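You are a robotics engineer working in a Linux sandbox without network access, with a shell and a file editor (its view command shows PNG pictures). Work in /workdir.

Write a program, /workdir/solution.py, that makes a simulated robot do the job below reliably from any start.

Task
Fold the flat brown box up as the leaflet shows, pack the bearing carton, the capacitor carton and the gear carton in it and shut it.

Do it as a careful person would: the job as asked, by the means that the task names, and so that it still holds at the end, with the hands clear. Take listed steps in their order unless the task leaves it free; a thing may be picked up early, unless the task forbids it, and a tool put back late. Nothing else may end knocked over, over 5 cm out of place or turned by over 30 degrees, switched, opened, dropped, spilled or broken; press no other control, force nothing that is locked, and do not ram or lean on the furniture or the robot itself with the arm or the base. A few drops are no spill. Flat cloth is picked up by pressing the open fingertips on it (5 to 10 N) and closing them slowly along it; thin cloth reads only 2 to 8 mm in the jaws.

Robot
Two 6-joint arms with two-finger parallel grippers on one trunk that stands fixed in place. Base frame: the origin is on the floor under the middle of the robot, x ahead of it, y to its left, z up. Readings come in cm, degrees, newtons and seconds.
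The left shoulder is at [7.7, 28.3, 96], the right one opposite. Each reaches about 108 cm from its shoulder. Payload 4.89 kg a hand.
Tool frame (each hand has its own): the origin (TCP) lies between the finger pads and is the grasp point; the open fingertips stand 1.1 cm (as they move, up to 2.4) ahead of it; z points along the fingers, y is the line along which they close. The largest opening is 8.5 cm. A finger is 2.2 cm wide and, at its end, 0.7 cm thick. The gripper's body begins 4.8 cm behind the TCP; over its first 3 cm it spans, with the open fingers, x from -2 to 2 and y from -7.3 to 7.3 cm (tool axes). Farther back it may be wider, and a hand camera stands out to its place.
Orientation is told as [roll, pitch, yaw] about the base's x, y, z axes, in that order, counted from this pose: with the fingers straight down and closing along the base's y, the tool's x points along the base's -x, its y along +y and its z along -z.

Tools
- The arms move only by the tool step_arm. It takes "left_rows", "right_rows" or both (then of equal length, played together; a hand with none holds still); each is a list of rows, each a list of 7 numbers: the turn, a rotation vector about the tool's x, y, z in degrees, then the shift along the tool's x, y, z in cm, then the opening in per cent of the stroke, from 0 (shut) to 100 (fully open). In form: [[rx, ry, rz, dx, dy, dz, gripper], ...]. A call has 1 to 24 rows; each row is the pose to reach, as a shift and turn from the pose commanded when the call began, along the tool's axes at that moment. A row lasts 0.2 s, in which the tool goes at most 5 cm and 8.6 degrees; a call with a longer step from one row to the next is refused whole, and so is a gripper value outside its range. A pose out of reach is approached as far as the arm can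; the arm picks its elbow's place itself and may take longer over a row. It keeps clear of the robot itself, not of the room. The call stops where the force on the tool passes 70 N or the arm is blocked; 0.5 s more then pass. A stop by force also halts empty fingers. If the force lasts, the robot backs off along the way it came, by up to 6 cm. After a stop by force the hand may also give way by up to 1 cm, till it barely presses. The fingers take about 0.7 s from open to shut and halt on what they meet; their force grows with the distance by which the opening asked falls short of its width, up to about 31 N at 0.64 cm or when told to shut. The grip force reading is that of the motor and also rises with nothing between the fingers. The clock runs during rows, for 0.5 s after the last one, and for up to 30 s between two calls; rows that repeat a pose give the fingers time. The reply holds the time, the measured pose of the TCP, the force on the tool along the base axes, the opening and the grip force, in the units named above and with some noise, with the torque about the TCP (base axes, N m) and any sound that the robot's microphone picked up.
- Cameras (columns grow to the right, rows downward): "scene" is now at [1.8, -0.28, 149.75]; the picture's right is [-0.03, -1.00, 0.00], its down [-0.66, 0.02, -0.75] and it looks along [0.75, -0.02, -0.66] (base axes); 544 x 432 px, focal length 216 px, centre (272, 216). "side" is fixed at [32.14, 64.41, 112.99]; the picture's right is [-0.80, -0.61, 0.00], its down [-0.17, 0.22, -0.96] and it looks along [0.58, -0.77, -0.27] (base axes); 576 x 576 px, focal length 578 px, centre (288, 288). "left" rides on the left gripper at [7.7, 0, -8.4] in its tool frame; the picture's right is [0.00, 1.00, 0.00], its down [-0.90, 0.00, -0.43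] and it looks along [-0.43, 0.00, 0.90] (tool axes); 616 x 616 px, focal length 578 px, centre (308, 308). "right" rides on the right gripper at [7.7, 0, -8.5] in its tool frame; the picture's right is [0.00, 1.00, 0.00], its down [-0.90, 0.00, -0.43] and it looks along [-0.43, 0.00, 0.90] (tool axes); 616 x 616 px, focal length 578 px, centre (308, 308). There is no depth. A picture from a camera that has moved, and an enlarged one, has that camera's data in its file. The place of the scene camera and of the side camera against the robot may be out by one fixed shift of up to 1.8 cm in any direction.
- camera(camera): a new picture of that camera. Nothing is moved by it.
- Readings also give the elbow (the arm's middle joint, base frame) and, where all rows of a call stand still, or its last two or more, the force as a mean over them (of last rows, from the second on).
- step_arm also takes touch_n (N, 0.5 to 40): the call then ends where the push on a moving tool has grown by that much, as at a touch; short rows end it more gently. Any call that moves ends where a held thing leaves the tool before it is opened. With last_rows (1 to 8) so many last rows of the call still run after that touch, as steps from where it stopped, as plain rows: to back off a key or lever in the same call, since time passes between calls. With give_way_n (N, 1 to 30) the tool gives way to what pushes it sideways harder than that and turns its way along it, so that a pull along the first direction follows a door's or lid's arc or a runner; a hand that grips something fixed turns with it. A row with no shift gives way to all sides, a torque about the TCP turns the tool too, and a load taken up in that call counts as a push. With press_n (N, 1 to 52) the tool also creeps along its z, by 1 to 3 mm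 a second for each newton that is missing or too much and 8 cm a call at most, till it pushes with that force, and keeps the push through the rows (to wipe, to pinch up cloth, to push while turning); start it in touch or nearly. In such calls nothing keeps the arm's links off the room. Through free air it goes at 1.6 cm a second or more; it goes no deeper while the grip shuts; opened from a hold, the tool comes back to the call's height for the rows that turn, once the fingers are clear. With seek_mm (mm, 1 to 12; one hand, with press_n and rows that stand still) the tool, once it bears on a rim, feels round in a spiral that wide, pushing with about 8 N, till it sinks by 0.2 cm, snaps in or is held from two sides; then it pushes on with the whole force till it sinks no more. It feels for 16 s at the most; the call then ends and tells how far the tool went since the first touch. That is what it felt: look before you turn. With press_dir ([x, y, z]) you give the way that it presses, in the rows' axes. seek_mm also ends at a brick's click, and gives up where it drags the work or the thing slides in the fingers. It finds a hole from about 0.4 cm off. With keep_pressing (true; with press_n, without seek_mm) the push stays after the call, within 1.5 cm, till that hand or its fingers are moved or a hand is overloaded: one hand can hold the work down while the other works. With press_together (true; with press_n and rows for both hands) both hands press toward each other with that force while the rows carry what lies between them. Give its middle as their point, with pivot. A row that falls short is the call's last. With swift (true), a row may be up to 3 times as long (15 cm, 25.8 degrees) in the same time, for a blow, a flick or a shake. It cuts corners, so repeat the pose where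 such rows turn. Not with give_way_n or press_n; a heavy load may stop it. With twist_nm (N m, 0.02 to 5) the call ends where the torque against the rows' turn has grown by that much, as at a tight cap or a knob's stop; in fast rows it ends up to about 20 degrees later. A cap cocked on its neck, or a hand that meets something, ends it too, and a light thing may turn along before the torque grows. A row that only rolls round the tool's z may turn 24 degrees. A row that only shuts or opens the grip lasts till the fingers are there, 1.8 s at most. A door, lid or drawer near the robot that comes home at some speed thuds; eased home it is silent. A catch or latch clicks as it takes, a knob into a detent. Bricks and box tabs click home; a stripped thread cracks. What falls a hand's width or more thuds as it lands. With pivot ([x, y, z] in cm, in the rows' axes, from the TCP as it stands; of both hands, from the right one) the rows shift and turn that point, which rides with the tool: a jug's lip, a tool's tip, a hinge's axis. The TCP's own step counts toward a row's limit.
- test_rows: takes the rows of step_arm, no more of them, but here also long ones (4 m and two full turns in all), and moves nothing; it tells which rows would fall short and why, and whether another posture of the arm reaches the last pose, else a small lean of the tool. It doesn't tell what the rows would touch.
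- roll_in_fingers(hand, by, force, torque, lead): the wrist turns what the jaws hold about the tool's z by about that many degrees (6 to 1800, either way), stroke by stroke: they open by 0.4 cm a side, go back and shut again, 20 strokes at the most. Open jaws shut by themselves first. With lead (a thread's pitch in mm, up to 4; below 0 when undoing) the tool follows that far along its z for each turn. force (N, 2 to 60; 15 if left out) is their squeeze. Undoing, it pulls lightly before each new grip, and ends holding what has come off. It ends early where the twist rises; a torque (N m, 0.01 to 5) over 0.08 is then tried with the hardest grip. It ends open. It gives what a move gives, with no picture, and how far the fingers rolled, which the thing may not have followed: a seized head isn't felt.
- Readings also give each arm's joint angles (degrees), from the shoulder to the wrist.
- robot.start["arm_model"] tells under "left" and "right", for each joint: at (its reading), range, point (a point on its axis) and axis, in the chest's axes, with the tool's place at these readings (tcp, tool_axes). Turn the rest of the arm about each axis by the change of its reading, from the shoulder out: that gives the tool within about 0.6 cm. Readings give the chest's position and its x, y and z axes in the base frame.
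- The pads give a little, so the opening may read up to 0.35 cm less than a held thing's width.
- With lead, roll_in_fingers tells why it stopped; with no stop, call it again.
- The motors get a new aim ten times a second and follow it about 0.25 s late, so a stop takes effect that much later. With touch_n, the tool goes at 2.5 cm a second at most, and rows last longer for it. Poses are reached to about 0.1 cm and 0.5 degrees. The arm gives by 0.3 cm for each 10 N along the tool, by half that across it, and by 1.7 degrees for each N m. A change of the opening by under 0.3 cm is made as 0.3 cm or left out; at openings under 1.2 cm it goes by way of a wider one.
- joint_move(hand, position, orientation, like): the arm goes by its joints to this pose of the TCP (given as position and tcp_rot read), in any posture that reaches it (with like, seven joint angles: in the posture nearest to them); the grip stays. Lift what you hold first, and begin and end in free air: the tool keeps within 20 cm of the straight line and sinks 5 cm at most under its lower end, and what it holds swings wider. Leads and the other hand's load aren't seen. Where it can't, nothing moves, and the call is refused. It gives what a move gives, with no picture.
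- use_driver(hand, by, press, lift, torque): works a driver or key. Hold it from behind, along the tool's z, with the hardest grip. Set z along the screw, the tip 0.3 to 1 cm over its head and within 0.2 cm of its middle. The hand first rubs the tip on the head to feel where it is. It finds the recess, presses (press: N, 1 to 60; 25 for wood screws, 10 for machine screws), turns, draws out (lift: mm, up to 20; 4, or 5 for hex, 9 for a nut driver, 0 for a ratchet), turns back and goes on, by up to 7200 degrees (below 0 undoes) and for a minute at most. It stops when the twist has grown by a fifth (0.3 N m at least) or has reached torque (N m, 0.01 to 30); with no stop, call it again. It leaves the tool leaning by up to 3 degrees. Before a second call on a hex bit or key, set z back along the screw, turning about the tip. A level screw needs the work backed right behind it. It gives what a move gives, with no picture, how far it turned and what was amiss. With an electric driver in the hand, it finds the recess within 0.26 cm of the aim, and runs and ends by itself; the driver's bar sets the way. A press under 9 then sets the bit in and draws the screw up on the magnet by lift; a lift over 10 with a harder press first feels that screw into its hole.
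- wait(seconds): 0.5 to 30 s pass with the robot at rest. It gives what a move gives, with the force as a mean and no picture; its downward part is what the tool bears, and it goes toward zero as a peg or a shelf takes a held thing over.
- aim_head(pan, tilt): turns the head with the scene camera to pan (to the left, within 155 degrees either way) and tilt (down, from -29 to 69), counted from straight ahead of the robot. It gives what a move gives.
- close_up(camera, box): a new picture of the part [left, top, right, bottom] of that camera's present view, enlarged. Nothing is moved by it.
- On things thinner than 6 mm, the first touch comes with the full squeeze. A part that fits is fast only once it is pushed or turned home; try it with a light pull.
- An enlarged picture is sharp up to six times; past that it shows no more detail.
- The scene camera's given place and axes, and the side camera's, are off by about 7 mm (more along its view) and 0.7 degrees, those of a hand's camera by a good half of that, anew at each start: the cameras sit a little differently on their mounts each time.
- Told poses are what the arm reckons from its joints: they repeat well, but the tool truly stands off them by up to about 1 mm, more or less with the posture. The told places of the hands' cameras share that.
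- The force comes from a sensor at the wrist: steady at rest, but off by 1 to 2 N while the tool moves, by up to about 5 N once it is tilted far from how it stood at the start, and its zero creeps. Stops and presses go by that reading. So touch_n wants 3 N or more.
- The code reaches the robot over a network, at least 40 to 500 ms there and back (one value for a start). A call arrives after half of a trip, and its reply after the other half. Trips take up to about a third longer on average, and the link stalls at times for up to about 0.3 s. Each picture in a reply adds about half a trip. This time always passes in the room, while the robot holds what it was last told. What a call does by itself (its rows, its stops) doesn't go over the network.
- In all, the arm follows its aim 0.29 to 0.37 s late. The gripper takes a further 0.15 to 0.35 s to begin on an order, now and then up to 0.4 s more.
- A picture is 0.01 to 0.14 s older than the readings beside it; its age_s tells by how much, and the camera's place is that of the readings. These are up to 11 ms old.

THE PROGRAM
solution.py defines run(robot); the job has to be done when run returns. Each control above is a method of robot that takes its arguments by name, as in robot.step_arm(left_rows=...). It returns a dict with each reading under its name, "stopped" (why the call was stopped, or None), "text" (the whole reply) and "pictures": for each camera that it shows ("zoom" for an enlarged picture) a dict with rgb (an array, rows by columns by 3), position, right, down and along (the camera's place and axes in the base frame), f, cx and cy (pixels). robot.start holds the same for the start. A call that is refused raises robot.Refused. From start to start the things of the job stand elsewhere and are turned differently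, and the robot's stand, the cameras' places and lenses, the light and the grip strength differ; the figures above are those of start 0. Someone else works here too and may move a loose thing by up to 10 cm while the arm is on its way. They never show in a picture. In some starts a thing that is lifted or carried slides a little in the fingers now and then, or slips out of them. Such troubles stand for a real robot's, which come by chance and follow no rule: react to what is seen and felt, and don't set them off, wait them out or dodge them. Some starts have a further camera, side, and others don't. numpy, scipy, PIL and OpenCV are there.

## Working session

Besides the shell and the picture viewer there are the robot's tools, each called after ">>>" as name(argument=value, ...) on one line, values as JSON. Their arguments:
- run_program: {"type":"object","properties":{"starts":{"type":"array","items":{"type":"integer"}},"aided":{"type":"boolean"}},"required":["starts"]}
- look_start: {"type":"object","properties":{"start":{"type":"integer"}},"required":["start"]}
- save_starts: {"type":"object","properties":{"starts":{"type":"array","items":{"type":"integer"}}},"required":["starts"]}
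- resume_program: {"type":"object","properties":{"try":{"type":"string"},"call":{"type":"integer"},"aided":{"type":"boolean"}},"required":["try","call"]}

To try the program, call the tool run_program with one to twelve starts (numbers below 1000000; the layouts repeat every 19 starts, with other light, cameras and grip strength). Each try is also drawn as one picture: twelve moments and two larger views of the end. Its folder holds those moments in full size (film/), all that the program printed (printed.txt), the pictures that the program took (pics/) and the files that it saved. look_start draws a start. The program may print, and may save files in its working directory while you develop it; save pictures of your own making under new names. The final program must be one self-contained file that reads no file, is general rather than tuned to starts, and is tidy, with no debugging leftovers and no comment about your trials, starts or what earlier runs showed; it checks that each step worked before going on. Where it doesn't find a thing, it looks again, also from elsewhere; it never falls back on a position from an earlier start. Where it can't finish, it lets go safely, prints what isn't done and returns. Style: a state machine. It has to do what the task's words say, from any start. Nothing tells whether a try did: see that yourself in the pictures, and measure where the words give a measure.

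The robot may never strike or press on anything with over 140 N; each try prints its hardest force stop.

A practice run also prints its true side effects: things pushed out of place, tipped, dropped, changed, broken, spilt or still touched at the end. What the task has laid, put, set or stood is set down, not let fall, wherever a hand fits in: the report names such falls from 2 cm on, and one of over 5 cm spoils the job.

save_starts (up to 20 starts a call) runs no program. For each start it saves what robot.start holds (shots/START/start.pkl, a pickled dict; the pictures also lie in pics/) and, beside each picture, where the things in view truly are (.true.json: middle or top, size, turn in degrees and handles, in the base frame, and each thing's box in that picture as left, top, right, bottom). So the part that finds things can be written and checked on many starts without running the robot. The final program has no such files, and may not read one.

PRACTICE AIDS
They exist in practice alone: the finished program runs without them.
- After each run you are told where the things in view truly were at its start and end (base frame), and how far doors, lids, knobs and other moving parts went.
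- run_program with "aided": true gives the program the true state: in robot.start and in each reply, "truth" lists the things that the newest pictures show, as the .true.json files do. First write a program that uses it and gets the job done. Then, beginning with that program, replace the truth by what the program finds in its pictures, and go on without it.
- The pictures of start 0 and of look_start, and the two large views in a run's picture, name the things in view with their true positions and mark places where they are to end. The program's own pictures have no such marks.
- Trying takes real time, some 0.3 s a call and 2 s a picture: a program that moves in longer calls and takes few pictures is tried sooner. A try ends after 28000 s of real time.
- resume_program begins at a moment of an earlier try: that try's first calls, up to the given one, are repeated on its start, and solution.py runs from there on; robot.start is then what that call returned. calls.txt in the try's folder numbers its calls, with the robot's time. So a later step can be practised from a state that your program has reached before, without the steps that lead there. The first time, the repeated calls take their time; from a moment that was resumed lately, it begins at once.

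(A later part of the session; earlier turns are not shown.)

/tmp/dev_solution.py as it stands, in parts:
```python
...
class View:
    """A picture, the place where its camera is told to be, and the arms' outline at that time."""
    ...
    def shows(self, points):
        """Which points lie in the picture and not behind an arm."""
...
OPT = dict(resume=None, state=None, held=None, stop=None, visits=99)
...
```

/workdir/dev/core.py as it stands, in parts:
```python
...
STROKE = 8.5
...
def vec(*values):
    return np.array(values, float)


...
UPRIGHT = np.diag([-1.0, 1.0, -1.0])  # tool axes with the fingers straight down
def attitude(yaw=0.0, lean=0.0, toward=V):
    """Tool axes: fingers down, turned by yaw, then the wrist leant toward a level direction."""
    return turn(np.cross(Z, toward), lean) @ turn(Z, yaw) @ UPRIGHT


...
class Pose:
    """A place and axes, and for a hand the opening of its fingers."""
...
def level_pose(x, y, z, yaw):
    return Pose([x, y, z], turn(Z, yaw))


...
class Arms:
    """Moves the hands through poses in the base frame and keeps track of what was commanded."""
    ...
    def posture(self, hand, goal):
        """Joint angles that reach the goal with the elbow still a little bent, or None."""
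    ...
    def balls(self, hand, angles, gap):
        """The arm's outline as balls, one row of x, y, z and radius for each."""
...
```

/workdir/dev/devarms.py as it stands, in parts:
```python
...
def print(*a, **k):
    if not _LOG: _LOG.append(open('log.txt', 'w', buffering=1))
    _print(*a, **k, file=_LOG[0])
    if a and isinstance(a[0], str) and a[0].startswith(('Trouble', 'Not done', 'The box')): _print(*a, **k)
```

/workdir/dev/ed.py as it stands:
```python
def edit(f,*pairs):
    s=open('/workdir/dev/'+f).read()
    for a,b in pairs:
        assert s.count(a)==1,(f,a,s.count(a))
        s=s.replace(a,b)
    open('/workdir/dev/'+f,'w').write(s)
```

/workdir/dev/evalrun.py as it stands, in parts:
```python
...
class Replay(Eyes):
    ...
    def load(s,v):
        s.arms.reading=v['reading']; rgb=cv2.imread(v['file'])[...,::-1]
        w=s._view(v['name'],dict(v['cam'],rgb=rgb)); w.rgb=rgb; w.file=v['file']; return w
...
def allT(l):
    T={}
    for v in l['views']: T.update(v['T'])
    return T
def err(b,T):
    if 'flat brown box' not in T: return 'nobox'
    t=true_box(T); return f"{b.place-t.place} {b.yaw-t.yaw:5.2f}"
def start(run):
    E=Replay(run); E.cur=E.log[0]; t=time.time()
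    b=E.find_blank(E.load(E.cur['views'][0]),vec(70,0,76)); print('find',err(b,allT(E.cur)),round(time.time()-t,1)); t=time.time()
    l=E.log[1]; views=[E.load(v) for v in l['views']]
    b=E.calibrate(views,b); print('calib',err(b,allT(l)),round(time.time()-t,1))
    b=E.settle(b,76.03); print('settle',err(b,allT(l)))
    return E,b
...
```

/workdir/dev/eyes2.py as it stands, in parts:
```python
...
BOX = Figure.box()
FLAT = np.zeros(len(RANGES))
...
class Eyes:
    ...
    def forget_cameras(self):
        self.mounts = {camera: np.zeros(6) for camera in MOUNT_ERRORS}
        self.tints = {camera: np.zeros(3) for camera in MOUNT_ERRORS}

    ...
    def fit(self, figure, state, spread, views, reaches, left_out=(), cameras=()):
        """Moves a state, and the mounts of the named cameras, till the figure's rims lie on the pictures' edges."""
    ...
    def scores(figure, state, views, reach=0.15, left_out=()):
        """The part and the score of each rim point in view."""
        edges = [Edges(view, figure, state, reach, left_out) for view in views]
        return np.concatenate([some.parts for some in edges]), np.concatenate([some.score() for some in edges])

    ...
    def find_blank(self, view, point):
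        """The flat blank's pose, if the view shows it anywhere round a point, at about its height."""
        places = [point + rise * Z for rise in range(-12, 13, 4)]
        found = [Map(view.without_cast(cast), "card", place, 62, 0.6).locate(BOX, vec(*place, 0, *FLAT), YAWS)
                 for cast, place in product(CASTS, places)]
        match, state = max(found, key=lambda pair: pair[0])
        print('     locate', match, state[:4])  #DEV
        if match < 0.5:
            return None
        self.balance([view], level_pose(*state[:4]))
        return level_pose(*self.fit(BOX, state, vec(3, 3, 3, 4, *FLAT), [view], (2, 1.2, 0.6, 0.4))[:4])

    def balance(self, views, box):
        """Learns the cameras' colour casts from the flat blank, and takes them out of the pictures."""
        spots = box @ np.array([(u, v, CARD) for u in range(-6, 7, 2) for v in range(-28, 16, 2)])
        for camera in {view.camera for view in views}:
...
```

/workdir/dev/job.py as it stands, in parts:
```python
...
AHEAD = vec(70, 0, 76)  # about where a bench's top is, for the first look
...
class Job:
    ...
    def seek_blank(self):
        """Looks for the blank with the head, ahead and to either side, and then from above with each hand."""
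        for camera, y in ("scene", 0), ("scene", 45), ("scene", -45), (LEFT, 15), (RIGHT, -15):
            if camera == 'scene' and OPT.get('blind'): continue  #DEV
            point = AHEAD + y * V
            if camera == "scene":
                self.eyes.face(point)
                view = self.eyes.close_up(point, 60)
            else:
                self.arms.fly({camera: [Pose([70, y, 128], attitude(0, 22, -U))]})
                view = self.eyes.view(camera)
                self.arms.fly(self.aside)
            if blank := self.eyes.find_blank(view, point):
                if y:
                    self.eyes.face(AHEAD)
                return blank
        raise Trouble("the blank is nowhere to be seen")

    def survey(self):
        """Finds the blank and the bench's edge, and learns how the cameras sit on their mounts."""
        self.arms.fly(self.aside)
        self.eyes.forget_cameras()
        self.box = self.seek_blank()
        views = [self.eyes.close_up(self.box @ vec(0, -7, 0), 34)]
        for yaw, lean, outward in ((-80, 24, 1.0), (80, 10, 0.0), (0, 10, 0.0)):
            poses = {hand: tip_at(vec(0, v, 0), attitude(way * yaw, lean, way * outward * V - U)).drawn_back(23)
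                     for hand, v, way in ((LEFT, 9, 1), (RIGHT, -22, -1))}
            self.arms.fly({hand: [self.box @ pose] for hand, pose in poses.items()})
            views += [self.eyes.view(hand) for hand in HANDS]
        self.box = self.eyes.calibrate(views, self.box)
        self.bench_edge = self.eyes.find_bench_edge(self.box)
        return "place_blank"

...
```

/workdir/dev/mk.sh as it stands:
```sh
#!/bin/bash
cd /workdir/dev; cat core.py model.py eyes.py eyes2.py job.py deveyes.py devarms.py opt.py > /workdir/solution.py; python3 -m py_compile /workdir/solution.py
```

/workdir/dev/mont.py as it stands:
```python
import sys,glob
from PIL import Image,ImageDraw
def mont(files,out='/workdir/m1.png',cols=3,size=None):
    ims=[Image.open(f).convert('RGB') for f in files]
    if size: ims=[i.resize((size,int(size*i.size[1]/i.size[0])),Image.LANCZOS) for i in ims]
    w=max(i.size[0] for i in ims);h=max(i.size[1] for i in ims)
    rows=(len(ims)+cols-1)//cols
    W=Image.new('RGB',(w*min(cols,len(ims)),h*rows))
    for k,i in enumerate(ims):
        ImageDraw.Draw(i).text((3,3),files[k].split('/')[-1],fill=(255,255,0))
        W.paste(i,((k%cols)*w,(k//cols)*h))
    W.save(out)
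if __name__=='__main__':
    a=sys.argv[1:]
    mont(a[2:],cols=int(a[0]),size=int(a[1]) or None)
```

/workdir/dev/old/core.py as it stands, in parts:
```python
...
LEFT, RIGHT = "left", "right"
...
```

```bash
cd /workdir/dev && cat core.py model.py
```

```text
"""Folds the flat mailer box, packs three cartons in it and shuts it.

Box frame: the origin is on the bench under the middle of the box's floor, u runs across the
blank (away from the robot), v along it (from the lid to the front wall), z up. Lengths in cm.
"""
from collections import Counter
from contextlib import suppress
from copy import copy
from itertools import product

import numpy as np
import cv2
from scipy.spatial.transform import Rotation

HANDS = LEFT, RIGHT = "left", "right"
STROKE = 8.5
U, V, Z = np.eye(3)


class Trouble(Exception):
    """A step did not work as it should."""


# ---------------------------------------------------------------- geometry

def vec(*values):
    return np.array(values, float)


def unit(a):
    return a / np.linalg.norm(a)


def turn(axis, degrees):
    return Rotation.from_rotvec(np.radians(degrees) * unit(axis)).as_matrix()


def sin(degrees):
    return np.sin(np.radians(degrees))


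def cos(degrees):
    return np.cos(np.radians(degrees))


def steps(first, last, size):
    return np.linspace(first, last, int(np.ceil(abs(last - first) / size)) + 1)


UPRIGHT = np.diag([-1.0, 1.0, -1.0])  # tool axes with the fingers straight down


def attitude(yaw=0.0, lean=0.0, toward=V):
    """Tool axes: fingers down, turned by yaw, then the wrist leant toward a level direction."""
    return turn(np.cross(Z, toward), lean) @ turn(Z, yaw) @ UPRIGHT


def tip_reach(gap):
    """How far the fingertips stand ahead of the TCP at this opening."""
    return float(np.interp(gap, [0, 2.5, 4, 5.1, 6.5, 7.5, 8.5], [2.33, 2.32, 2.18, 1.99, 1.68, 1.38, 1.02]))


class Pose:
    """A place and axes, and for a hand the opening of its fingers."""

    def __init__(self, place, axes, gap=0.0):
        self.place, self.axes, self.gap = np.array(place, float), axes, gap

    def __matmul__(self, other):
        if isinstance(other, Pose):
            return Pose(self @ other.place, self.axes @ other.axes, other.gap)
        return np.asarray(other) @ self.axes.T + self.place

    def inverse(self):
        return Pose(-self.axes.T @ self.place, self.axes.T)

    def moved(self, shift):
        return Pose(self.place + shift, self.axes, self.gap)

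    def drawn_back(self, by):
        return self.moved(-by * self.axes[:, 2])

    def opened(self, gap):
        return Pose(self.place, self.axes, gap)

    def toward(self, goal, count):
        """So many poses in even steps from this one to goal."""
        spin = Rotation.from_matrix(self.axes.T @ goal.axes).as_rotvec()
        return [Pose(self.place + share * (goal.place - self.place),
                     self.axes @ Rotation.from_rotvec(share * spin).as_matrix(), goal.gap)
                for share in np.arange(1, count + 1) / count]

    def angle_to(self, other):
        return np.degrees(Rotation.from_matrix(self.axes.T @ other.axes).magnitude())

    @property
    def yaw(self):
        return np.degrees(np.arctan2(self.axes[1, 0], self.axes[0, 0]))

    @property
    def tip(self):
        return self @ vec(0, 0, tip_reach(self.gap))


ORIGIN = Pose(vec(0, 0, 0), np.eye(3))


def level_pose(x, y, z, yaw):
    return Pose([x, y, z], turn(Z, yaw))


def tip_at(point, axes, gap=0.0, finger=0):
    """The hand's pose that brings the middle of the fingertips, or one pad's end, to a point."""
    return Pose(point - axes @ vec(0, finger * gap / 2, tip_reach(gap)), axes, gap)


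def tip_against(point, axes, push):
    """The pose in which the shut fingers' leading corner, seen along push, is at a point."""
    along = axes.T @ push
    corner = np.clip(along[:2] / 0.15, -1, 1) * vec(1.05, 0.6)
    return tip_at(point - axes[:, :2] @ corner, axes)


# ---------------------------------------------------------------- arms

WRIST = 24.2  # from the TCP back to the middle of the wrist


class Arms:
    """Moves the hands through poses in the base frame and keeps track of what was commanded."""

    def __init__(self, robot):
        self.robot = robot
        self.reading = robot.start
        self.model = robot.start["arm_model"]
        self.chest = Pose(robot.start["chest position"], np.array(robot.start["chest axes"]).T)
        self.aim = {hand: self.measured(hand) for hand in HANDS}
        self.heard_click = False

    def measured(self, hand):
        axes = Rotation.from_euler("xyz", self.reading[hand + "_tcp_rot"], degrees=True).as_matrix()
        gap = min(STROKE, self.reading[hand + "_finger_gap"])
        return Pose(self.reading[hand + "_position"], axes @ UPRIGHT, gap)

    def force(self, hand):
        return np.array(self.reading.get(hand + "_mean force", self.reading[hand + "_wrist_force"]))

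    def joint_angles(self, hand):
        return np.array(self.reading[hand + "_joint angles"])

    def chain(self, hand, angles):
        """A point and the direction of each joint's axis, and the tool's pose, at these joint angles."""
        model, pose, joints, axes = self.model[hand], self.chest, [], []
        for at, point, axis, angle in zip(model["at"], np.array(model["point"]), np.array(model["axis"]), angles):
            joints.append(pose @ point)
            axes.append(pose.axes @ axis)
            if axis.any():
                spin = turn(axis, angle - at)
                pose = pose @ Pose(point - spin @ point, spin)
        return np.array(joints), np.array(axes), pose @ Pose(model["tcp"], np.array(model["tool_axes"]).T)

    def posture(self, hand, goal):
        """Joint angles that reach the goal with the elbow still a little bent, or None."""
        low, high = np.array(self.model[hand]["range"]).T
        low[3] += 11
        angles = self.joint_angles(hand)
        for _ in range(30):
            joints, axes, tool = self.chain(hand, angles)
            miss = np.append(goal.place - tool.place, 20 * Rotation.from_matrix(goal.axes @ tool.axes.T).as_rotvec())
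            if np.linalg.norm(miss) < 0.05:
                return angles
            rates = np.hstack([np.cross(axes, tool.place - joints), 20 * axes]).T
            step = np.degrees(np.linalg.lstsq(rates, miss, rcond=None)[0])
            angles = np.clip(angles + step * min(1, 15 / np.abs(step).max()), low, high)
        return None

    def balls(self, hand, angles, gap):
        """The arm's outline as balls, one row of x, y, z and radius for each."""
        joints, _, tool = self.chain(hand, angles)
        balls = [(tool @ vec(0, side * (gap / 2 + out), z), radius) for side in (-1, 1)
                 for out, z, radius in ((0.3, 1.3, 1.3), (0.5, -0.7, 1.4), (1.3, -3, 2.0))]
        balls += [(tool @ vec(0, side * 5, -6.3), 2.3) for side in (-1, 1)]
        balls += [(tool @ vec(0, 0, z), 4.3) for z in (-8, -12, -16, -20, -24, -27)]
        balls += [(tool @ vec(8.2, 0, -9.6), 2.2), (tool @ vec(5.5, 0, -13), 1.5)]
        wrist = tool @ vec(0, 0, -WRIST)
        for start, end, radius in ((wrist, wrist + 1.3 * (joints[5] - wrist), 4.3), (joints[5], joints[4], 4.3),
                                   (joints[4], joints[3], 5.0), (joints[3], joints[1], 7.0)):
            balls += [(point, radius) for point in np.linspace(start, end, int(np.linalg.norm(end - start) / 3) + 2)]
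        return np.array([[*point, radius] for point, radius in balls])

    def _path(self, hand, poses, pace, swing):
        path, last = [], self.aim[hand]
        for pose in poses:
            rows = max(np.linalg.norm(pose.place - last.place) / pace, last.angle_to(pose) / swing, 0.01)
            path += last.toward(pose, int(np.ceil(rows)))
            last = pose
        return path

    def _rows(self, hand, path):
        back = self.aim[hand].inverse()
        rows = []
        for pose in path:
            step = back @ pose
            spin = Rotation.from_matrix(step.axes).as_rotvec(degrees=True)
            rows.append([*spin.tolist(), *step.place.tolist(), float(np.clip(100 * pose.gap / STROKE, 0, 100))])
        return rows

    def _stopped_at(self, hand, path):
        """After a stop the commanded pose lies on the path, as far along as the tool got."""
        here = self.measured(hand)
        best, least = here.opened(self.aim[hand].gap), 0.5
        for start, end in zip([self.aim[hand]] + path, path):
            line = end.place - start.place
            share = np.clip((here.place - start.place) @ line / max(line @ line, 1e-9), 0, 1)
            place = start.place + share * line
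            if np.linalg.norm(place - here.place) < least:
                spin = Rotation.from_matrix(start.axes.T @ end.axes).as_rotvec()
                best = Pose(place, start.axes @ Rotation.from_rotvec(spin * share).as_matrix(), end.gap)
                least = np.linalg.norm(place - here.place)
        return best

    def move(self, plans, pace=3.5, swing=8.0, **options):
        """Plays a list of poses for each hand in plans. Tells why it was stopped, or None."""
        paths = {hand: self._path(hand, poses, pace, swing) for hand, poses in plans.items()}
        count = max(map(len, paths.values()))
        for path in paths.values():
            path += [path[-1]] * (count - len(path))
        size = int(np.ceil(count / np.ceil(count / 24)))
        for first in range(0, count, size):
            parts = {hand: path[first:first + size] for hand, path in paths.items()}
            rows = {hand + "_rows": self._rows(hand, part) for hand, part in parts.items()}
            self.reading = self.robot.step_arm(**rows, **options)
            self.heard_click |= "click" in self.reading["text"]
            stopped = self.reading["stopped"]
            self.note(plans, options)  #DEV
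            for hand, part in parts.items():
                self.aim[hand] = self._stopped_at(hand, part) if stopped else part[-1]
            if stopped:
                return stopped
        return None

    def go(self, hand, *poses, **options):
        stopped = self.move({hand: list(poses)}, **options)
        if stopped:
            raise Trouble(f"the {hand} arm was stopped ({stopped})")

    def fly(self, plans, **options):
        """Moves one hand or both to poses in free air, where the readings tell what is commanded."""
        stopped = self.move(plans, **options)
        if stopped:
            raise Trouble(f"the arms were stopped ({stopped})")
        for hand in plans:
            here, aim = self.measured(hand), self.aim[hand]
            self.aim[hand] = Pose(here.place if np.linalg.norm(here.place - aim.place) > 0.2 else aim.place,
                                  here.axes if here.angle_to(aim) > 0.7 else aim.axes, aim.gap)

    def feel(self, hand, shift, force=3.0, pace=0.12):
        """Moves by shift at the most, until the hand meets something. Tells whether it did."""
        return bool(self.move({hand: [self.aim[hand].moved(shift)]}, pace=pace, touch_n=force))

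    def press(self, hand, force, *poses):
        """Presses straight down, on the spot or through the poses, and goes on pressing after the call."""
        aim = self.aim[hand]
        self.go(hand, *(poses or [aim] * 8), pace=0.6, swing=3.0, press_n=force, keep_pressing=True,
                press_dir=(-aim.axes.T @ Z).tolist())

    def grip(self, hand, gap):
        """Sets the opening and tells how wide the fingers then stand."""
        self.move({hand: [self.aim[hand].opened(gap)]})
        return self.measured(hand).gap

    def wait(self, seconds):
        self.reading = self.robot.wait(seconds=seconds)


# ---------------------------------------------------------------- the blank

CARD = 0.3
HALF = CARD / 2
NEAR, FAR = -1, 1
NAME = {NEAR: "near", FAR: "far"}


def across(root, end, root_half, end_half):
    """The outline of a panel that hangs on a crease across the blank."""
    return [(-root_half, root), (root_half, root), (end_half, end), (-end_half, end)]


class Panel:
    """A convex piece of the flat blank. Its outline begins with the crease that it hangs on."""

    def __init__(self, parent, outline, side=FAR):
        corners = np.array([(side * u, v, 0.0) for u, v in outline])
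        if np.cross(corners[1] - corners[0], corners[2] - corners[1])[2] < 0:
            corners = np.roll(corners[::-1], 2, axis=0)
        self.parent, self.corners = parent, corners
        spans = np.roll(corners, -1, axis=0) - corners
        self.runs = spans / np.linalg.norm(spans, axis=1, keepdims=True)
        self.outward = np.cross(self.runs, Z)
        self.depth = ((corners[0] - corners) @ self.outward[0]).max()
        counts = np.maximum(1, (np.linalg.norm(spans, axis=1) / 0.7).astype(int))
        self.edge = np.repeat(np.arange(len(corners)), counts)
        shares = np.concatenate([(np.arange(count) + 0.5) / count for count in counts])
        self.rim = corners[self.edge] + shares[:, None] * spans[self.edge]

    def folded(self, angle):
        spin = turn(self.runs[0], angle)
        return Pose(self.corners[0] - spin @ self.corners[0], spin)

    def holds(self, points, margin=0.0):
        return (points @ self.outward.T < (self.corners * self.outward).sum(axis=1) + margin).all(axis=1)

    def on_crease(self, points):
        offsets = points - self.corners[0]
        along = offsets @ self.runs[0]
        return (np.abs(offsets @ self.outward[0]) < 0.1) & (along > 0) & (along < (self.corners[1] - self.corners[0]) @ self.runs[0])


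PANELS = {
    "floor": Panel(None, across(-8.15, 8.15, 8.65, 8.65)),
    "front wall": Panel("floor", across(8.15, 12.95, 8.75, 8.75)),
    "wall top": Panel("front wall", across(12.95, 13.64, 8.35, 8.35)),
    "inner wall": Panel("wall top", across(13.64, 18.2, 8.35, 8.05)),
    "back wall": Panel("floor", across(-8.15, -12.97, 8.6, 8.6)),
    "lid": Panel("back wall", across(-12.97, -28.26, 8.25, 8.25)),
    "flap": Panel("lid", across(-28.26, -32.3, 7.7, 6.45)),
}
for which, word in NAME.items():
    PANELS.update({
        f"{word} side": Panel("floor", [(8.65, -7.85), (8.65, 7.85), (13.45, 7.85), (13.45, -7.85)], which),
        f"{word} front ear": Panel(f"{word} side", [(8.95, 7.82), (13.25, 7.82), (13.25, 11.8), (12.2, 13.75), (8.95, 13.75)], which),
        f"{word} back ear": Panel(f"{word} side", [(8.95, -7.82), (13.25, -7.82), (13.25, -11.35), (12.2, -13.3), (8.95, -13.3)], which),
        f"{word} wing": Panel("lid", [(8.2, -27.62), (8.2, -13.57), (8.9, -13.72), (9.65, -14.17), (10.5, -15.07),
                                      (11.4, -16.37), (12.25, -17.97), (12.25, -26.02)], which),
        f"{word} tab": Panel("inner wall", [(3.1, 18.2), (6.3, 18.2), (6.3, 18.5), (3.1, 18.5)], which),
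    })


CARTONS = {"bearing": vec(4.4, 4.4, 2.4), "capacitor": vec(3.4, 5.8, 2.6), "gear": vec(4.0, 5.2, 2.2)}


def panel_poses(box, angles):
    """Where each panel's middle plane is. The inner wall's angle counts both creases of the wall's top."""
    roll = angles.get("inner wall", 0.0)
    top = max(roll / 4, roll - 90)
    angles = {**angles, "wall top": top, "inner wall": roll - top}
    poses = {"floor": box @ ORIGIN.moved(HALF * Z)}
    for name, panel in PANELS.items():
        if panel.parent:
            poses[name] = poses[panel.parent] @ panel.folded(angles.get(name, 0.0))
    return poses


class Crease:
    """A crease seen end on: a point of it, its panel's length, and the panel's way at 0 and 90 degrees."""

    def __init__(self, point, length, out, up=Z):
        self.point, self.length, self.out, self.up = point, length, out, up

    @classmethod
    def of(cls, name, angles, u=0.0, v=0.0):
        """The crease that a panel hangs on, in the box frame, next to the flat blank's point u, v."""
        panel = PANELS[name]
        parent = panel_poses(ORIGIN, angles)[panel.parent]
        root, run = panel.corners[0], panel.runs[0]
        return cls(parent @ (root + (vec(u, v, 0) - root) @ run * run), panel.depth,
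                   parent.axes @ -panel.outward[0], parent.axes @ Z)

    def along(self, angle):
        return cos(angle) * self.out + sin(angle) * self.up

    def ahead(self, angle):
        """The direction in which the panel moves as it is folded."""
        return self.along(angle + 90)

    def back(self, angle, radius):
        """A point on the panel's outer face."""
        return self.point + radius * self.along(angle) - HALF * self.ahead(angle)

    def tip_on(self, angle, radius, axes):
        """The hand's pose with its shut fingertips on the panel's outer face."""
        return tip_against(self.back(angle, radius), axes, self.ahead(angle))

    def pushing(self, angle):
        """The pose in which upright shut fingers hold the panel of a level crease at this angle."""
        if angle > 90:
            return self.tip_on(angle, self.length - 1.4, UPRIGHT)
        corner = self.back(angle, self.length) - 1.4 * Z - 0.55 * cos(angle) ** 2 * self.out
        return tip_against(np.maximum(corner, [-np.inf, -np.inf, CARD]), UPRIGHT, -self.out)


RANGES = {"front wall": (0, 92), "inner wall": (0, 186), "back wall": (0, 92), "lid": (-10, 98), "flap": (0, 105),
          **{f"{word} {part}": span for word in NAME.values()
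             for part, span in (("side", (0, 100)), ("front ear", (-30, 110)), ("back ear", (-30, 110)), ("wing", (0, 110)))}}


class Carton:
    """Where a carton's underside is, and its width, length and height as it lies."""

    def __init__(self, pose, size):
        self.pose, self.size = pose, size

    def rim(self):
        """Points round the edge of its top."""
        width, length, height = self.size
        return self.pose @ (Panel(None, across(-length / 2, length / 2, width / 2, width / 2)).rim + height * Z)

    def lies_like(self, other):
        return bool((self.size == other.size).all() and np.linalg.norm(self.pose.place - other.pose.place) < 2
                    and self.pose.angle_to(other.pose) < 15)
```

```bash
cd /workdir/dev && python mont.py 3 500 ../runs/060_start301/pics/004_left.png ../runs/060_start304/pics/004_left.png ../runs/060_start309/pics/004_left.png; cat ../runs/060_start301/pics/004_left.json; cat evalrun.py
```

```text
{"position": [59.69, 15.0, 132.98], "right": [-0.0029, 1.0, 0.0031], "down": [0.6773, -0.0003, 0.7357], "along": [0.7357, 0.0043, -0.6773], "f": 578.5, "cx": 308.0, "cy": 308.0, "age_s": 0.107}"""offline replay of the looks of a run with the real eyes"""
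import sys,pickle,json,glob,time,numpy as np,cv2
exec(''.join(open('/workdir/dev/'+f).read() for f in ('core.py','model.py','eyes.py','eyes2.py')))
src=open('/workdir/dev/devarms.py').read(); exec(src[src.index('PIV = '):src.index('PEEK = ')])
src=open('/workdir/dev/deveyes.py').read(); exec(src[:src.index('class Eyes')])
np.set_printoptions(precision=2, suppress=True, linewidth=200)
class Replay(Eyes):
    def __init__(s,run):
        D=pickle.load(open(f'/workdir/runs/{run}/looks.pkl','rb')); s.log=D['log']
        class R: pass
        r=R(); r.start=dict(s.log[0]['views'][0]['reading'],arm_model=D['model'])
        Eyes.__init__(s,r,Arms(r)); s.forget_cameras()
        s.files=[(f,json.load(open(f))) for f in sorted(glob.glob(f'/workdir/runs/{run}/pics/*.json')) if 'true' not in f and '000_' not in f]
        k=0
        for l in s.log:
            for v in l['views']:
                for j in range(max(0,k-1),len(s.files)):
                    c=s.files[j][1]
                    if np.allclose(c['position'],v['cam']['position'],atol=.011) and abs(c['f']-v['cam']['f'])<.2 and abs(c['cx']-v['cam']['cx'])<.2:
                        v['file']=s.files[j][0][:-4]+'png'; k=j+1; break
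                else: print('no file',l['kind'],l['state'])
    def load(s,v):
        s.arms.reading=v['reading']; rgb=cv2.imread(v['file'])[...,::-1]
        w=s._view(v['name'],dict(v['cam'],rgb=rgb)); w.rgb=rgb; w.file=v['file']; return w
    def face(s,p): pass
    def close_up(s,p,h): return s.load(s.cur['views'][0])
    def view(s,cam): return s.load(s.cur['views'][-1])
def draw(view,figure,state,reach=0.2,k=2):
    im=cv2.resize(view.rgb[...,::-1].copy(),None,fx=k,fy=k,interpolation=cv2.INTER_CUBIC)
    e=Edges(view,figure,state,reach); P=figure.poses(state)
    for n,l,w,f in zip(e.parts,e.local,np.clip(0.4*np.log(e.strength/0.07+.01)/1.2+.5,0,1),e.found):
        p=(view.pixels(P[n]@l)+.5)*k-.5
        cv2.circle(im,tuple(np.int32(p*16)),2*16,(0,int(255*w),int(255*(1-w))),-1,cv2.LINE_AA,4)
    return im
def sheet(ims,out='/workdir/m1.png',cols=2,size=760):
    ims=[cv2.resize(i,(size,int(size*i.shape[0]/i.shape[1])),interpolation=cv2.INTER_AREA) for i in ims]
    h=max(i.shape[0] for i in ims); W=np.zeros((h*((len(ims)+cols-1)//cols),size*cols,3),np.uint8)
    for k,i in enumerate(ims): W[k//cols*h:k//cols*h+i.shape[0],k%cols*size:k%cols*size+size]=i
    cv2.imwrite(out,W)
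def allT(l):
    T={}
    for v in l['views']: T.update(v['T'])
    return T
def err(b,T):
    if 'flat brown box' not in T: return 'nobox'
    t=true_box(T); return f"{b.place-t.place} {b.yaw-t.yaw:5.2f}"
def start(run):
    E=Replay(run); E.cur=E.log[0]; t=time.time()
    b=E.find_blank(E.load(E.cur['views'][0]),vec(70,0,76)); print('find',err(b,allT(E.cur)),round(time.time()-t,1)); t=time.time()
    l=E.log[1]; views=[E.load(v) for v in l['views']]
    b=E.calibrate(views,b); print('calib',err(b,allT(l)),round(time.time()-t,1))
    b=E.settle(b,76.03); print('settle',err(b,allT(l)))
    return E,b
if __name__=='__main__':
    E,b=start(sys.argv[1])
    pickle.dump(E.mounts,open(f'/tmp/{sys.argv[1]}.mounts','wb'))
    sheet([draw(v,BOX,E.surveyed) for v in E.survey[:4]])
```

View /workdir/m1.png

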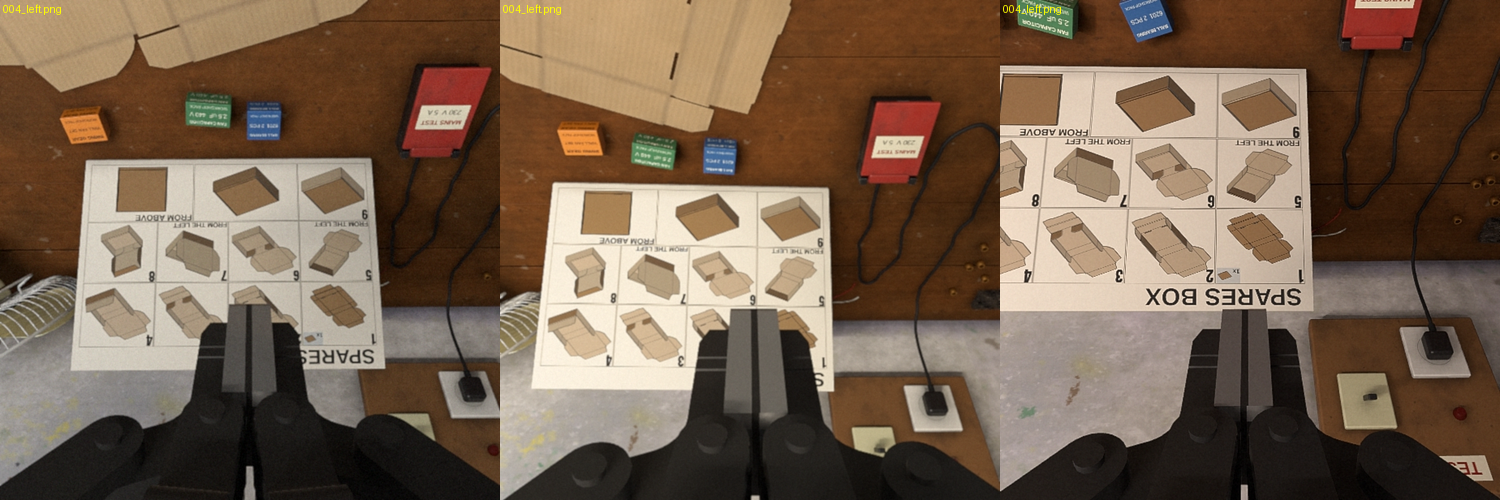

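```bash
cd /workdir/dev && cat > t11.py <<'EOF'
"""share of the blank that a hand post shows, over the saved starts"""
import sys,os
sys.argv=sys.argv[:1]
exec(open('/workdir/dev/evalrun.py').read().split("if __name__")[0])
boxes=[]
for s in range(500,519):
    f=f'/workdir/shots/{s}/start.pkl'
    S=pickle.load(open(f,'rb'))
    T=json.load(open(glob.glob(f'/workdir/shots/{s}/pics/*scene.true.json')[0]))
    boxes.append((S,T))
print(type(boxes[0][1]), str(boxes[0][1])[:400])
EOF
python t11.py; grep -n "def true_box" -A14 deveyes.py devarms.py | head -40
```

```text
<class 'dict'> {'time_s': 0.0, 'things': [{'name': 'flat brown box', 'centre': [68.6, 6.2, 76.1], 'size': [17.3, 16.3, 0.3], 'yaw': -162.0, 'tilt': 0, 'foot_top_z': [76.0, 76.3], 'box': [203, 208, 262, 255]}, {'name': 'bearing carton', 'centre': [90.0, 12.3, 77.2], 'size': [4.4, 4.4, 2.4], 'yaw': -94.0, 'tilt': 0, 'foot_top_z': [76.0, 78.4], 'box': [210, 184, 223, 196]}, {'name': 'flat brown box inside', 'top': 
devarms.py:37:def true_box(T):
devarms.py-38-    t = T['flat brown box']; c = vec(*t['centre']); yaws = [np.radians(t['yaw'] - 180)]; w = [1 / .005]
devarms.py-39-    for n, p in PIV.items():
devarms.py-40-        if n in T and 'pivot' in T[n]:
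devarms.py-41-            d = vec(*T[n]['pivot']) - c
devarms.py-42-            yaws.append(np.arctan2(d[1], d[0]) - np.arctan2(p[1], p[0])); w.append(8.4 / .04)
devarms.py-43-            a = T[n]['axis']; ref = {'right side': 90, 'left side': -90, 'front wall': 0, 'back wall': 180}[n]
devarms.py-44-            yaws.append(np.arctan2(a[1], a[0]) - np.radians(ref)); w.append(1 / .003)
devarms.py-45-    w = np.array(w) ** 2
devarms.py-46-    yaw = np.degrees(np.angle((w * np.exp(1j * np.array(yaws))).sum()))
devarms.py-47-    return Pose([c[0], c[1], 76.0], turn(Z, yaw))
devarms.py-48-PEEK = [False]
devarms.py-49-def _peek(self, tag=''):
devarms.py-50-    if PEEK[0]: snap(self, 'side' if PEEK[0] == 'side' else 'scene', half=16, tag=tag)
devarms.py-51-Job.peek = _peek
```

```bash
cd /workdir/dev && cat > t11.py <<'EOF'
"""share of the blank that a hand post shows, over the saved starts"""
import sys,os
sys.argv=sys.argv[:1]
exec(open('/workdir/dev/evalrun.py').read().split("if __name__")[0])
boxes=[]
for s in range(500,519):
    S=pickle.load(open(f'/workdir/shots/{s}/start.pkl','rb'))
    T=json.load(open(glob.glob(f'/workdir/shots/{s}/pics/*scene.true.json')[0]))
    t=[t for t in T['things'] if t['name']=='flat brown box'][0]
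    boxes.append(level_pose(*t['centre'][:2],76,t['yaw']-180))
class R: pass
r=R(); r.start=S; A=Arms(r)
pts=np.array([(u,v,0) for u in np.arange(-13,13.1,2) for v in np.arange(-32,18.1,2)])
print([np.round([*b.place[:2],(b.yaw+180)%360-180]).tolist() for b in boxes])
for x,z,lean,gap in product((45,52,58),(126,134,140),(0,10,20),(8.5,)):
    res=[]
    for hand,y in ((LEFT,2),(RIGHT,-12)):
        p=Pose([x,y,z],attitude(0,lean,U),gap)
        q=A.posture(hand,p)
        if q is None: res.append(None); continue
        ax=p.axes@np.array([[0,1,0],[-.9,0,-.43],[-.43,0,.9]]).T
        pic=dict(position=p@vec(7.7,0,-8.4),right=ax[:,0],down=ax[:,1],along=ax[:,2],f=578,cx=308,cy=308,rgb=np.zeros((616,616,3)))
        v=View(hand,pic,A.balls(hand,q,gap),np.zeros(3))
        res.append(np.array([v.shows(b@pts).mean() for b in boxes]))
    if any(k is None for k in res): print(x,z,lean,'unreachable'); continue
    print(x,z,lean,gap,'min best %.2f'%np.maximum(*res).min(),'min each %.2f %.2f'%(res[0].min(),res[1].min()),np.round(q))
EOF
python t11.py
```

```text
[[69.0, 6.0, 18.0], [70.0, 4.0, -21.0], [71.0, 4.0, -9.0], [61.0, 12.0, 11.0], [74.0, -10.0, -2.0], [68.0, 1.0, 4.0], [65.0, 2.0, -1.0], [80.0, -8.0, 9.0], [70.0, 6.0, 6.0], [77.0, 15.0, -5.0], [72.0, 12.0, 16.0], [78.0, 9.0, 2.0], [68.0, -8.0, 6.0], [81.0, 0.0, -19.0], [74.0, -6.0, 6.0], [79.0, -1.0, -11.0], [73.0, -3.0, 6.0], [66.0, 4.0, 1.0], [55.0, -10.0, -13.0]]
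45 126 0 8.5 min best 0.85 min each 0.66 0.65 [22. -0.  0. 73. 73. 90. 22.]
45 126 10 8.5 min best 0.80 min each 0.60 0.55 [20.  6.  0. 65. 61. 87. 20.]
45 126 20 8.5 min best 0.43 min each 0.32 0.37 [19. 11.  0. 57. 49. 84. 18.]
45 134 0 8.5 min best 0.92 min each 0.76 0.77 [22.  5.  0. 55. 60. 90. 22.]
45 134 10 8.5 min best 0.85 min each 0.64 0.62 [20. 11.  0. 45. 47. 87. 20.]
45 134 20 unreachable
45 140 0 unreachable
45 140 10 unreachable
45 140 20 unreachable
52 126 0 8.5 min best 0.88 min each 0.66 0.71 [19.  8.  0. 64. 72. 90. 19.]
52 126 10 8.5 min best 0.81 min each 0.60 0.59 [18. 14.  0. 54. 59. 87. 17.]
52 126 20 8.5 min best 0.60 min each 0.45 0.49 [16. 21.  0. 44. 46. 84. 16.]
52 134 0 8.5 min best 0.91 min each 0.73 0.84 [19. 14.  0. 44. 58. 90. 19.]
52 134 10 unreachable
52 134 20 unreachable
52 140 0 unreachable
52 140 10 unreachable
52 140 20 unreachable
58 126 0 8.5 min best 0.67 min each 0.54 0.67 [17. 16.  0. 54. 70. 90. 17.]
58 126 10 8.5 min best 0.82 min each 0.64 0.63 [16. 23.  0. 42. 55. 87. 16.]
58 126 20 unreachable
58 134 0 unreachable
58 134 10 unreachable
58 134 20 unreachable
58 140 0 unreachable
58 140 10 unreachable
58 140 20 unreachable
```

```bash
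cd /workdir/dev && python - <<'EOF'
from ed import edit
edit('eyes2.py',
('''        print('     locate', match, state[:4])  #DEV
        if match < 0.5:
            return None
        self.balance([view], level_pose(*state[:4]))
        return level_pose(*self.fit(BOX, state, vec(3, 3, 3, 4, *FLAT), [view], (2, 1.2, 0.6, 0.4))[:4])
''','''        if match < 0.5:
            print('     locate', match, state[:4], 0)  #DEV
            return None
        self.balance([view], level_pose(*state[:4]))
        state = self.fit(BOX, state, vec(3, 3, 3, 4, *FLAT), [view], (2, 1.2, 0.6, 0.4))
        print('     locate', match, state[:4], self.scores(BOX, state, [view], 0.3)[1].mean())  #DEV
        return level_pose(*state[:4]) if self.scores(BOX, state, [view], 0.3)[1].mean() > 0.15 else None
'''))
edit('job.py',
('''(LEFT, 15), (RIGHT, -15):
            if camera == 'scene' and OPT.get('blind'): continue  #DEV
            point = AHEAD + y * V
''','''(LEFT, 4), (RIGHT, -14):
            if camera == 'scene' and OPT.get('blind'): continue  #DEV
            self.eyes.forget_cameras()
            point = AHEAD + y * V
'''),
('''Pose([70, y, 128], attitude(0, 22, -U))''','''Pose([47, y, 134], UPRIGHT, STROKE)'''),
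('''        self.eyes.forget_cameras()
        self.box = self.seek_blank()''','''        self.box = self.seek_blank()'''))
EOF
cat > t12.py <<'EOF'
"""edge quality of find_blank on recorded runs"""
import sys,os
runs=sys.argv[1:]; sys.argv=sys.argv[:1]
exec(open('/workdir/dev/evalrun.py').read().split("if __name__")[0])
_p=print
def print(*a,**k): OUT.append(a)
from multiprocessing import Pool
def one(run):
    global OUT
    OUT=[]; cv2.setNumThreads(1)
    try:
        E=Replay(run); E.cur=E.log[0]
        b=E.find_blank(E.load(E.cur['views'][0]),vec(70,0,76))
        o=OUT[-1]
        return f"{run} m{o[1]:.2f} q{o[3]:.2f} {'None' if b is None else err(b,allT(E.cur))}"
    except Exception as e: return f"{run} EXC {e!r}"
with Pool(os.cpu_count()) as p:
    for o in p.imap(one,runs): _p(o)
EOF
nproc; python t12.py $(cd ../runs; ls -d 060_* 056_* 05[0-5]_* 04[0-9]_* | while read r; do [ -f $r/looks.pkl ] && echo $r; done | awk -F_ '!s[$2]++ || $1=="060"') 2>&1 | tail -70
```

```text
2
040_start7 m0.79 q0.01 None
045_start211 m0.95 q0.48 [-1.35 -0.95  0.1 ] -0.21
045_start212 m0.95 q0.47 [0.62 0.54 1.  ]  0.50
045_start213 m0.92 q0.49 [ 0.86  1.88 -1.56]  0.49
045_start214 m0.94 q0.52 [ 1.14 -1.72  0.79] -0.51
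045_start215 m0.94 q0.46 [-0.12  0.2  -1.57] -0.34
045_start216 m0.92 q0.48 [-1.5  -0.09 -0.84]  0.04
045_start217 m0.98 q0.45 [0.21 1.46 0.29]  0.02
045_start218 m0.94 q0.45 [ 2.29 -0.45  0.97]  0.65
045_start219 m0.97 q0.44 [ 1.95 -0.4   1.08] -0.41
045_start220 m0.94 q0.44 [ 0.63 -0.09  0.78]  0.12
045_start221 m0.90 q0.53 [-1.01  0.66 -1.07] -0.30
045_start229 m0.98 q0.49 [-0.41 -1.41  0.96] -0.03
050_start222 m0.94 q0.47 [-1.5   0.88  1.94]  0.42
050_start223 m0.95 q0.43 [ 2.04 -0.11  1.19] -0.37
050_start224 m0.91 q0.48 [ 0.5  -0.57 -0.87]  0.50
050_start225 m0.94 q0.47 [-1.57 -1.4   1.29]  0.06
050_start226 m0.93 q0.43 [-0.44 -0.77  2.87]  0.38
050_start227 m0.98 q0.45 [0.92 0.46 0.58]  0.02
050_start228 m0.95 q0.42 [0.07 0.2  1.82]  0.26
050_start230 m0.93 q0.47 [-0.19  0.18 -0.35] -0.11
050_start231 m0.95 q0.43 [0.23 1.3  1.39]  0.44
050_start233 m0.92 q0.53 [-0.32  2.49 -1.02]  0.06
050_start238 m0.95 q0.47 [ 0.4  -0.33  1.08] -0.00
050_start248 m0.97 q0.46 [ 0.66 -0.24  1.02]  0.09
056_start300 m0.91 q0.48 [-1.33  0.86 -1.14] -0.44
056_start301 m0.96 q0.44 [0.31 0.16 1.07] -0.72
056_start302 m0.94 q0.43 [-2.07 -1.23 -0.28]  0.22
056_start303 m0.97 q0.47 [0.87 1.12 1.34] -0.27
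056_start304 m0.96 q0.41 [-1.18  0.22  0.96]  0.50
056_start305 m0.95 q0.48 [ 0.67  0.9  -0.17]  0.63
056_start306 m0.95 q0.48 [0.28 2.15 0.37]  0.28
056_start307 m0.97 q0.46 [-2.4  -1.79  0.67]  0.47
056_start308 m0.94 q0.49 [0.13 0.57 0.73]  0.35
056_start309 m0.91 q0.49 [-1.15 -0.85 -1.1 ]  0.03
056_start310 m0.95 q0.48 [ 0.29 -1.52  1.57]  0.71
060_start301 m0.62 q-0.15 None
060_start304 m0.54 q-0.17 None
060_start309 m0.63 q-0.19 None
```

```bash
cd /workdir/dev && cat opt.py && ./mk.sh
```

```text
OPT.update(blind=True, stop='fold_sides')
```

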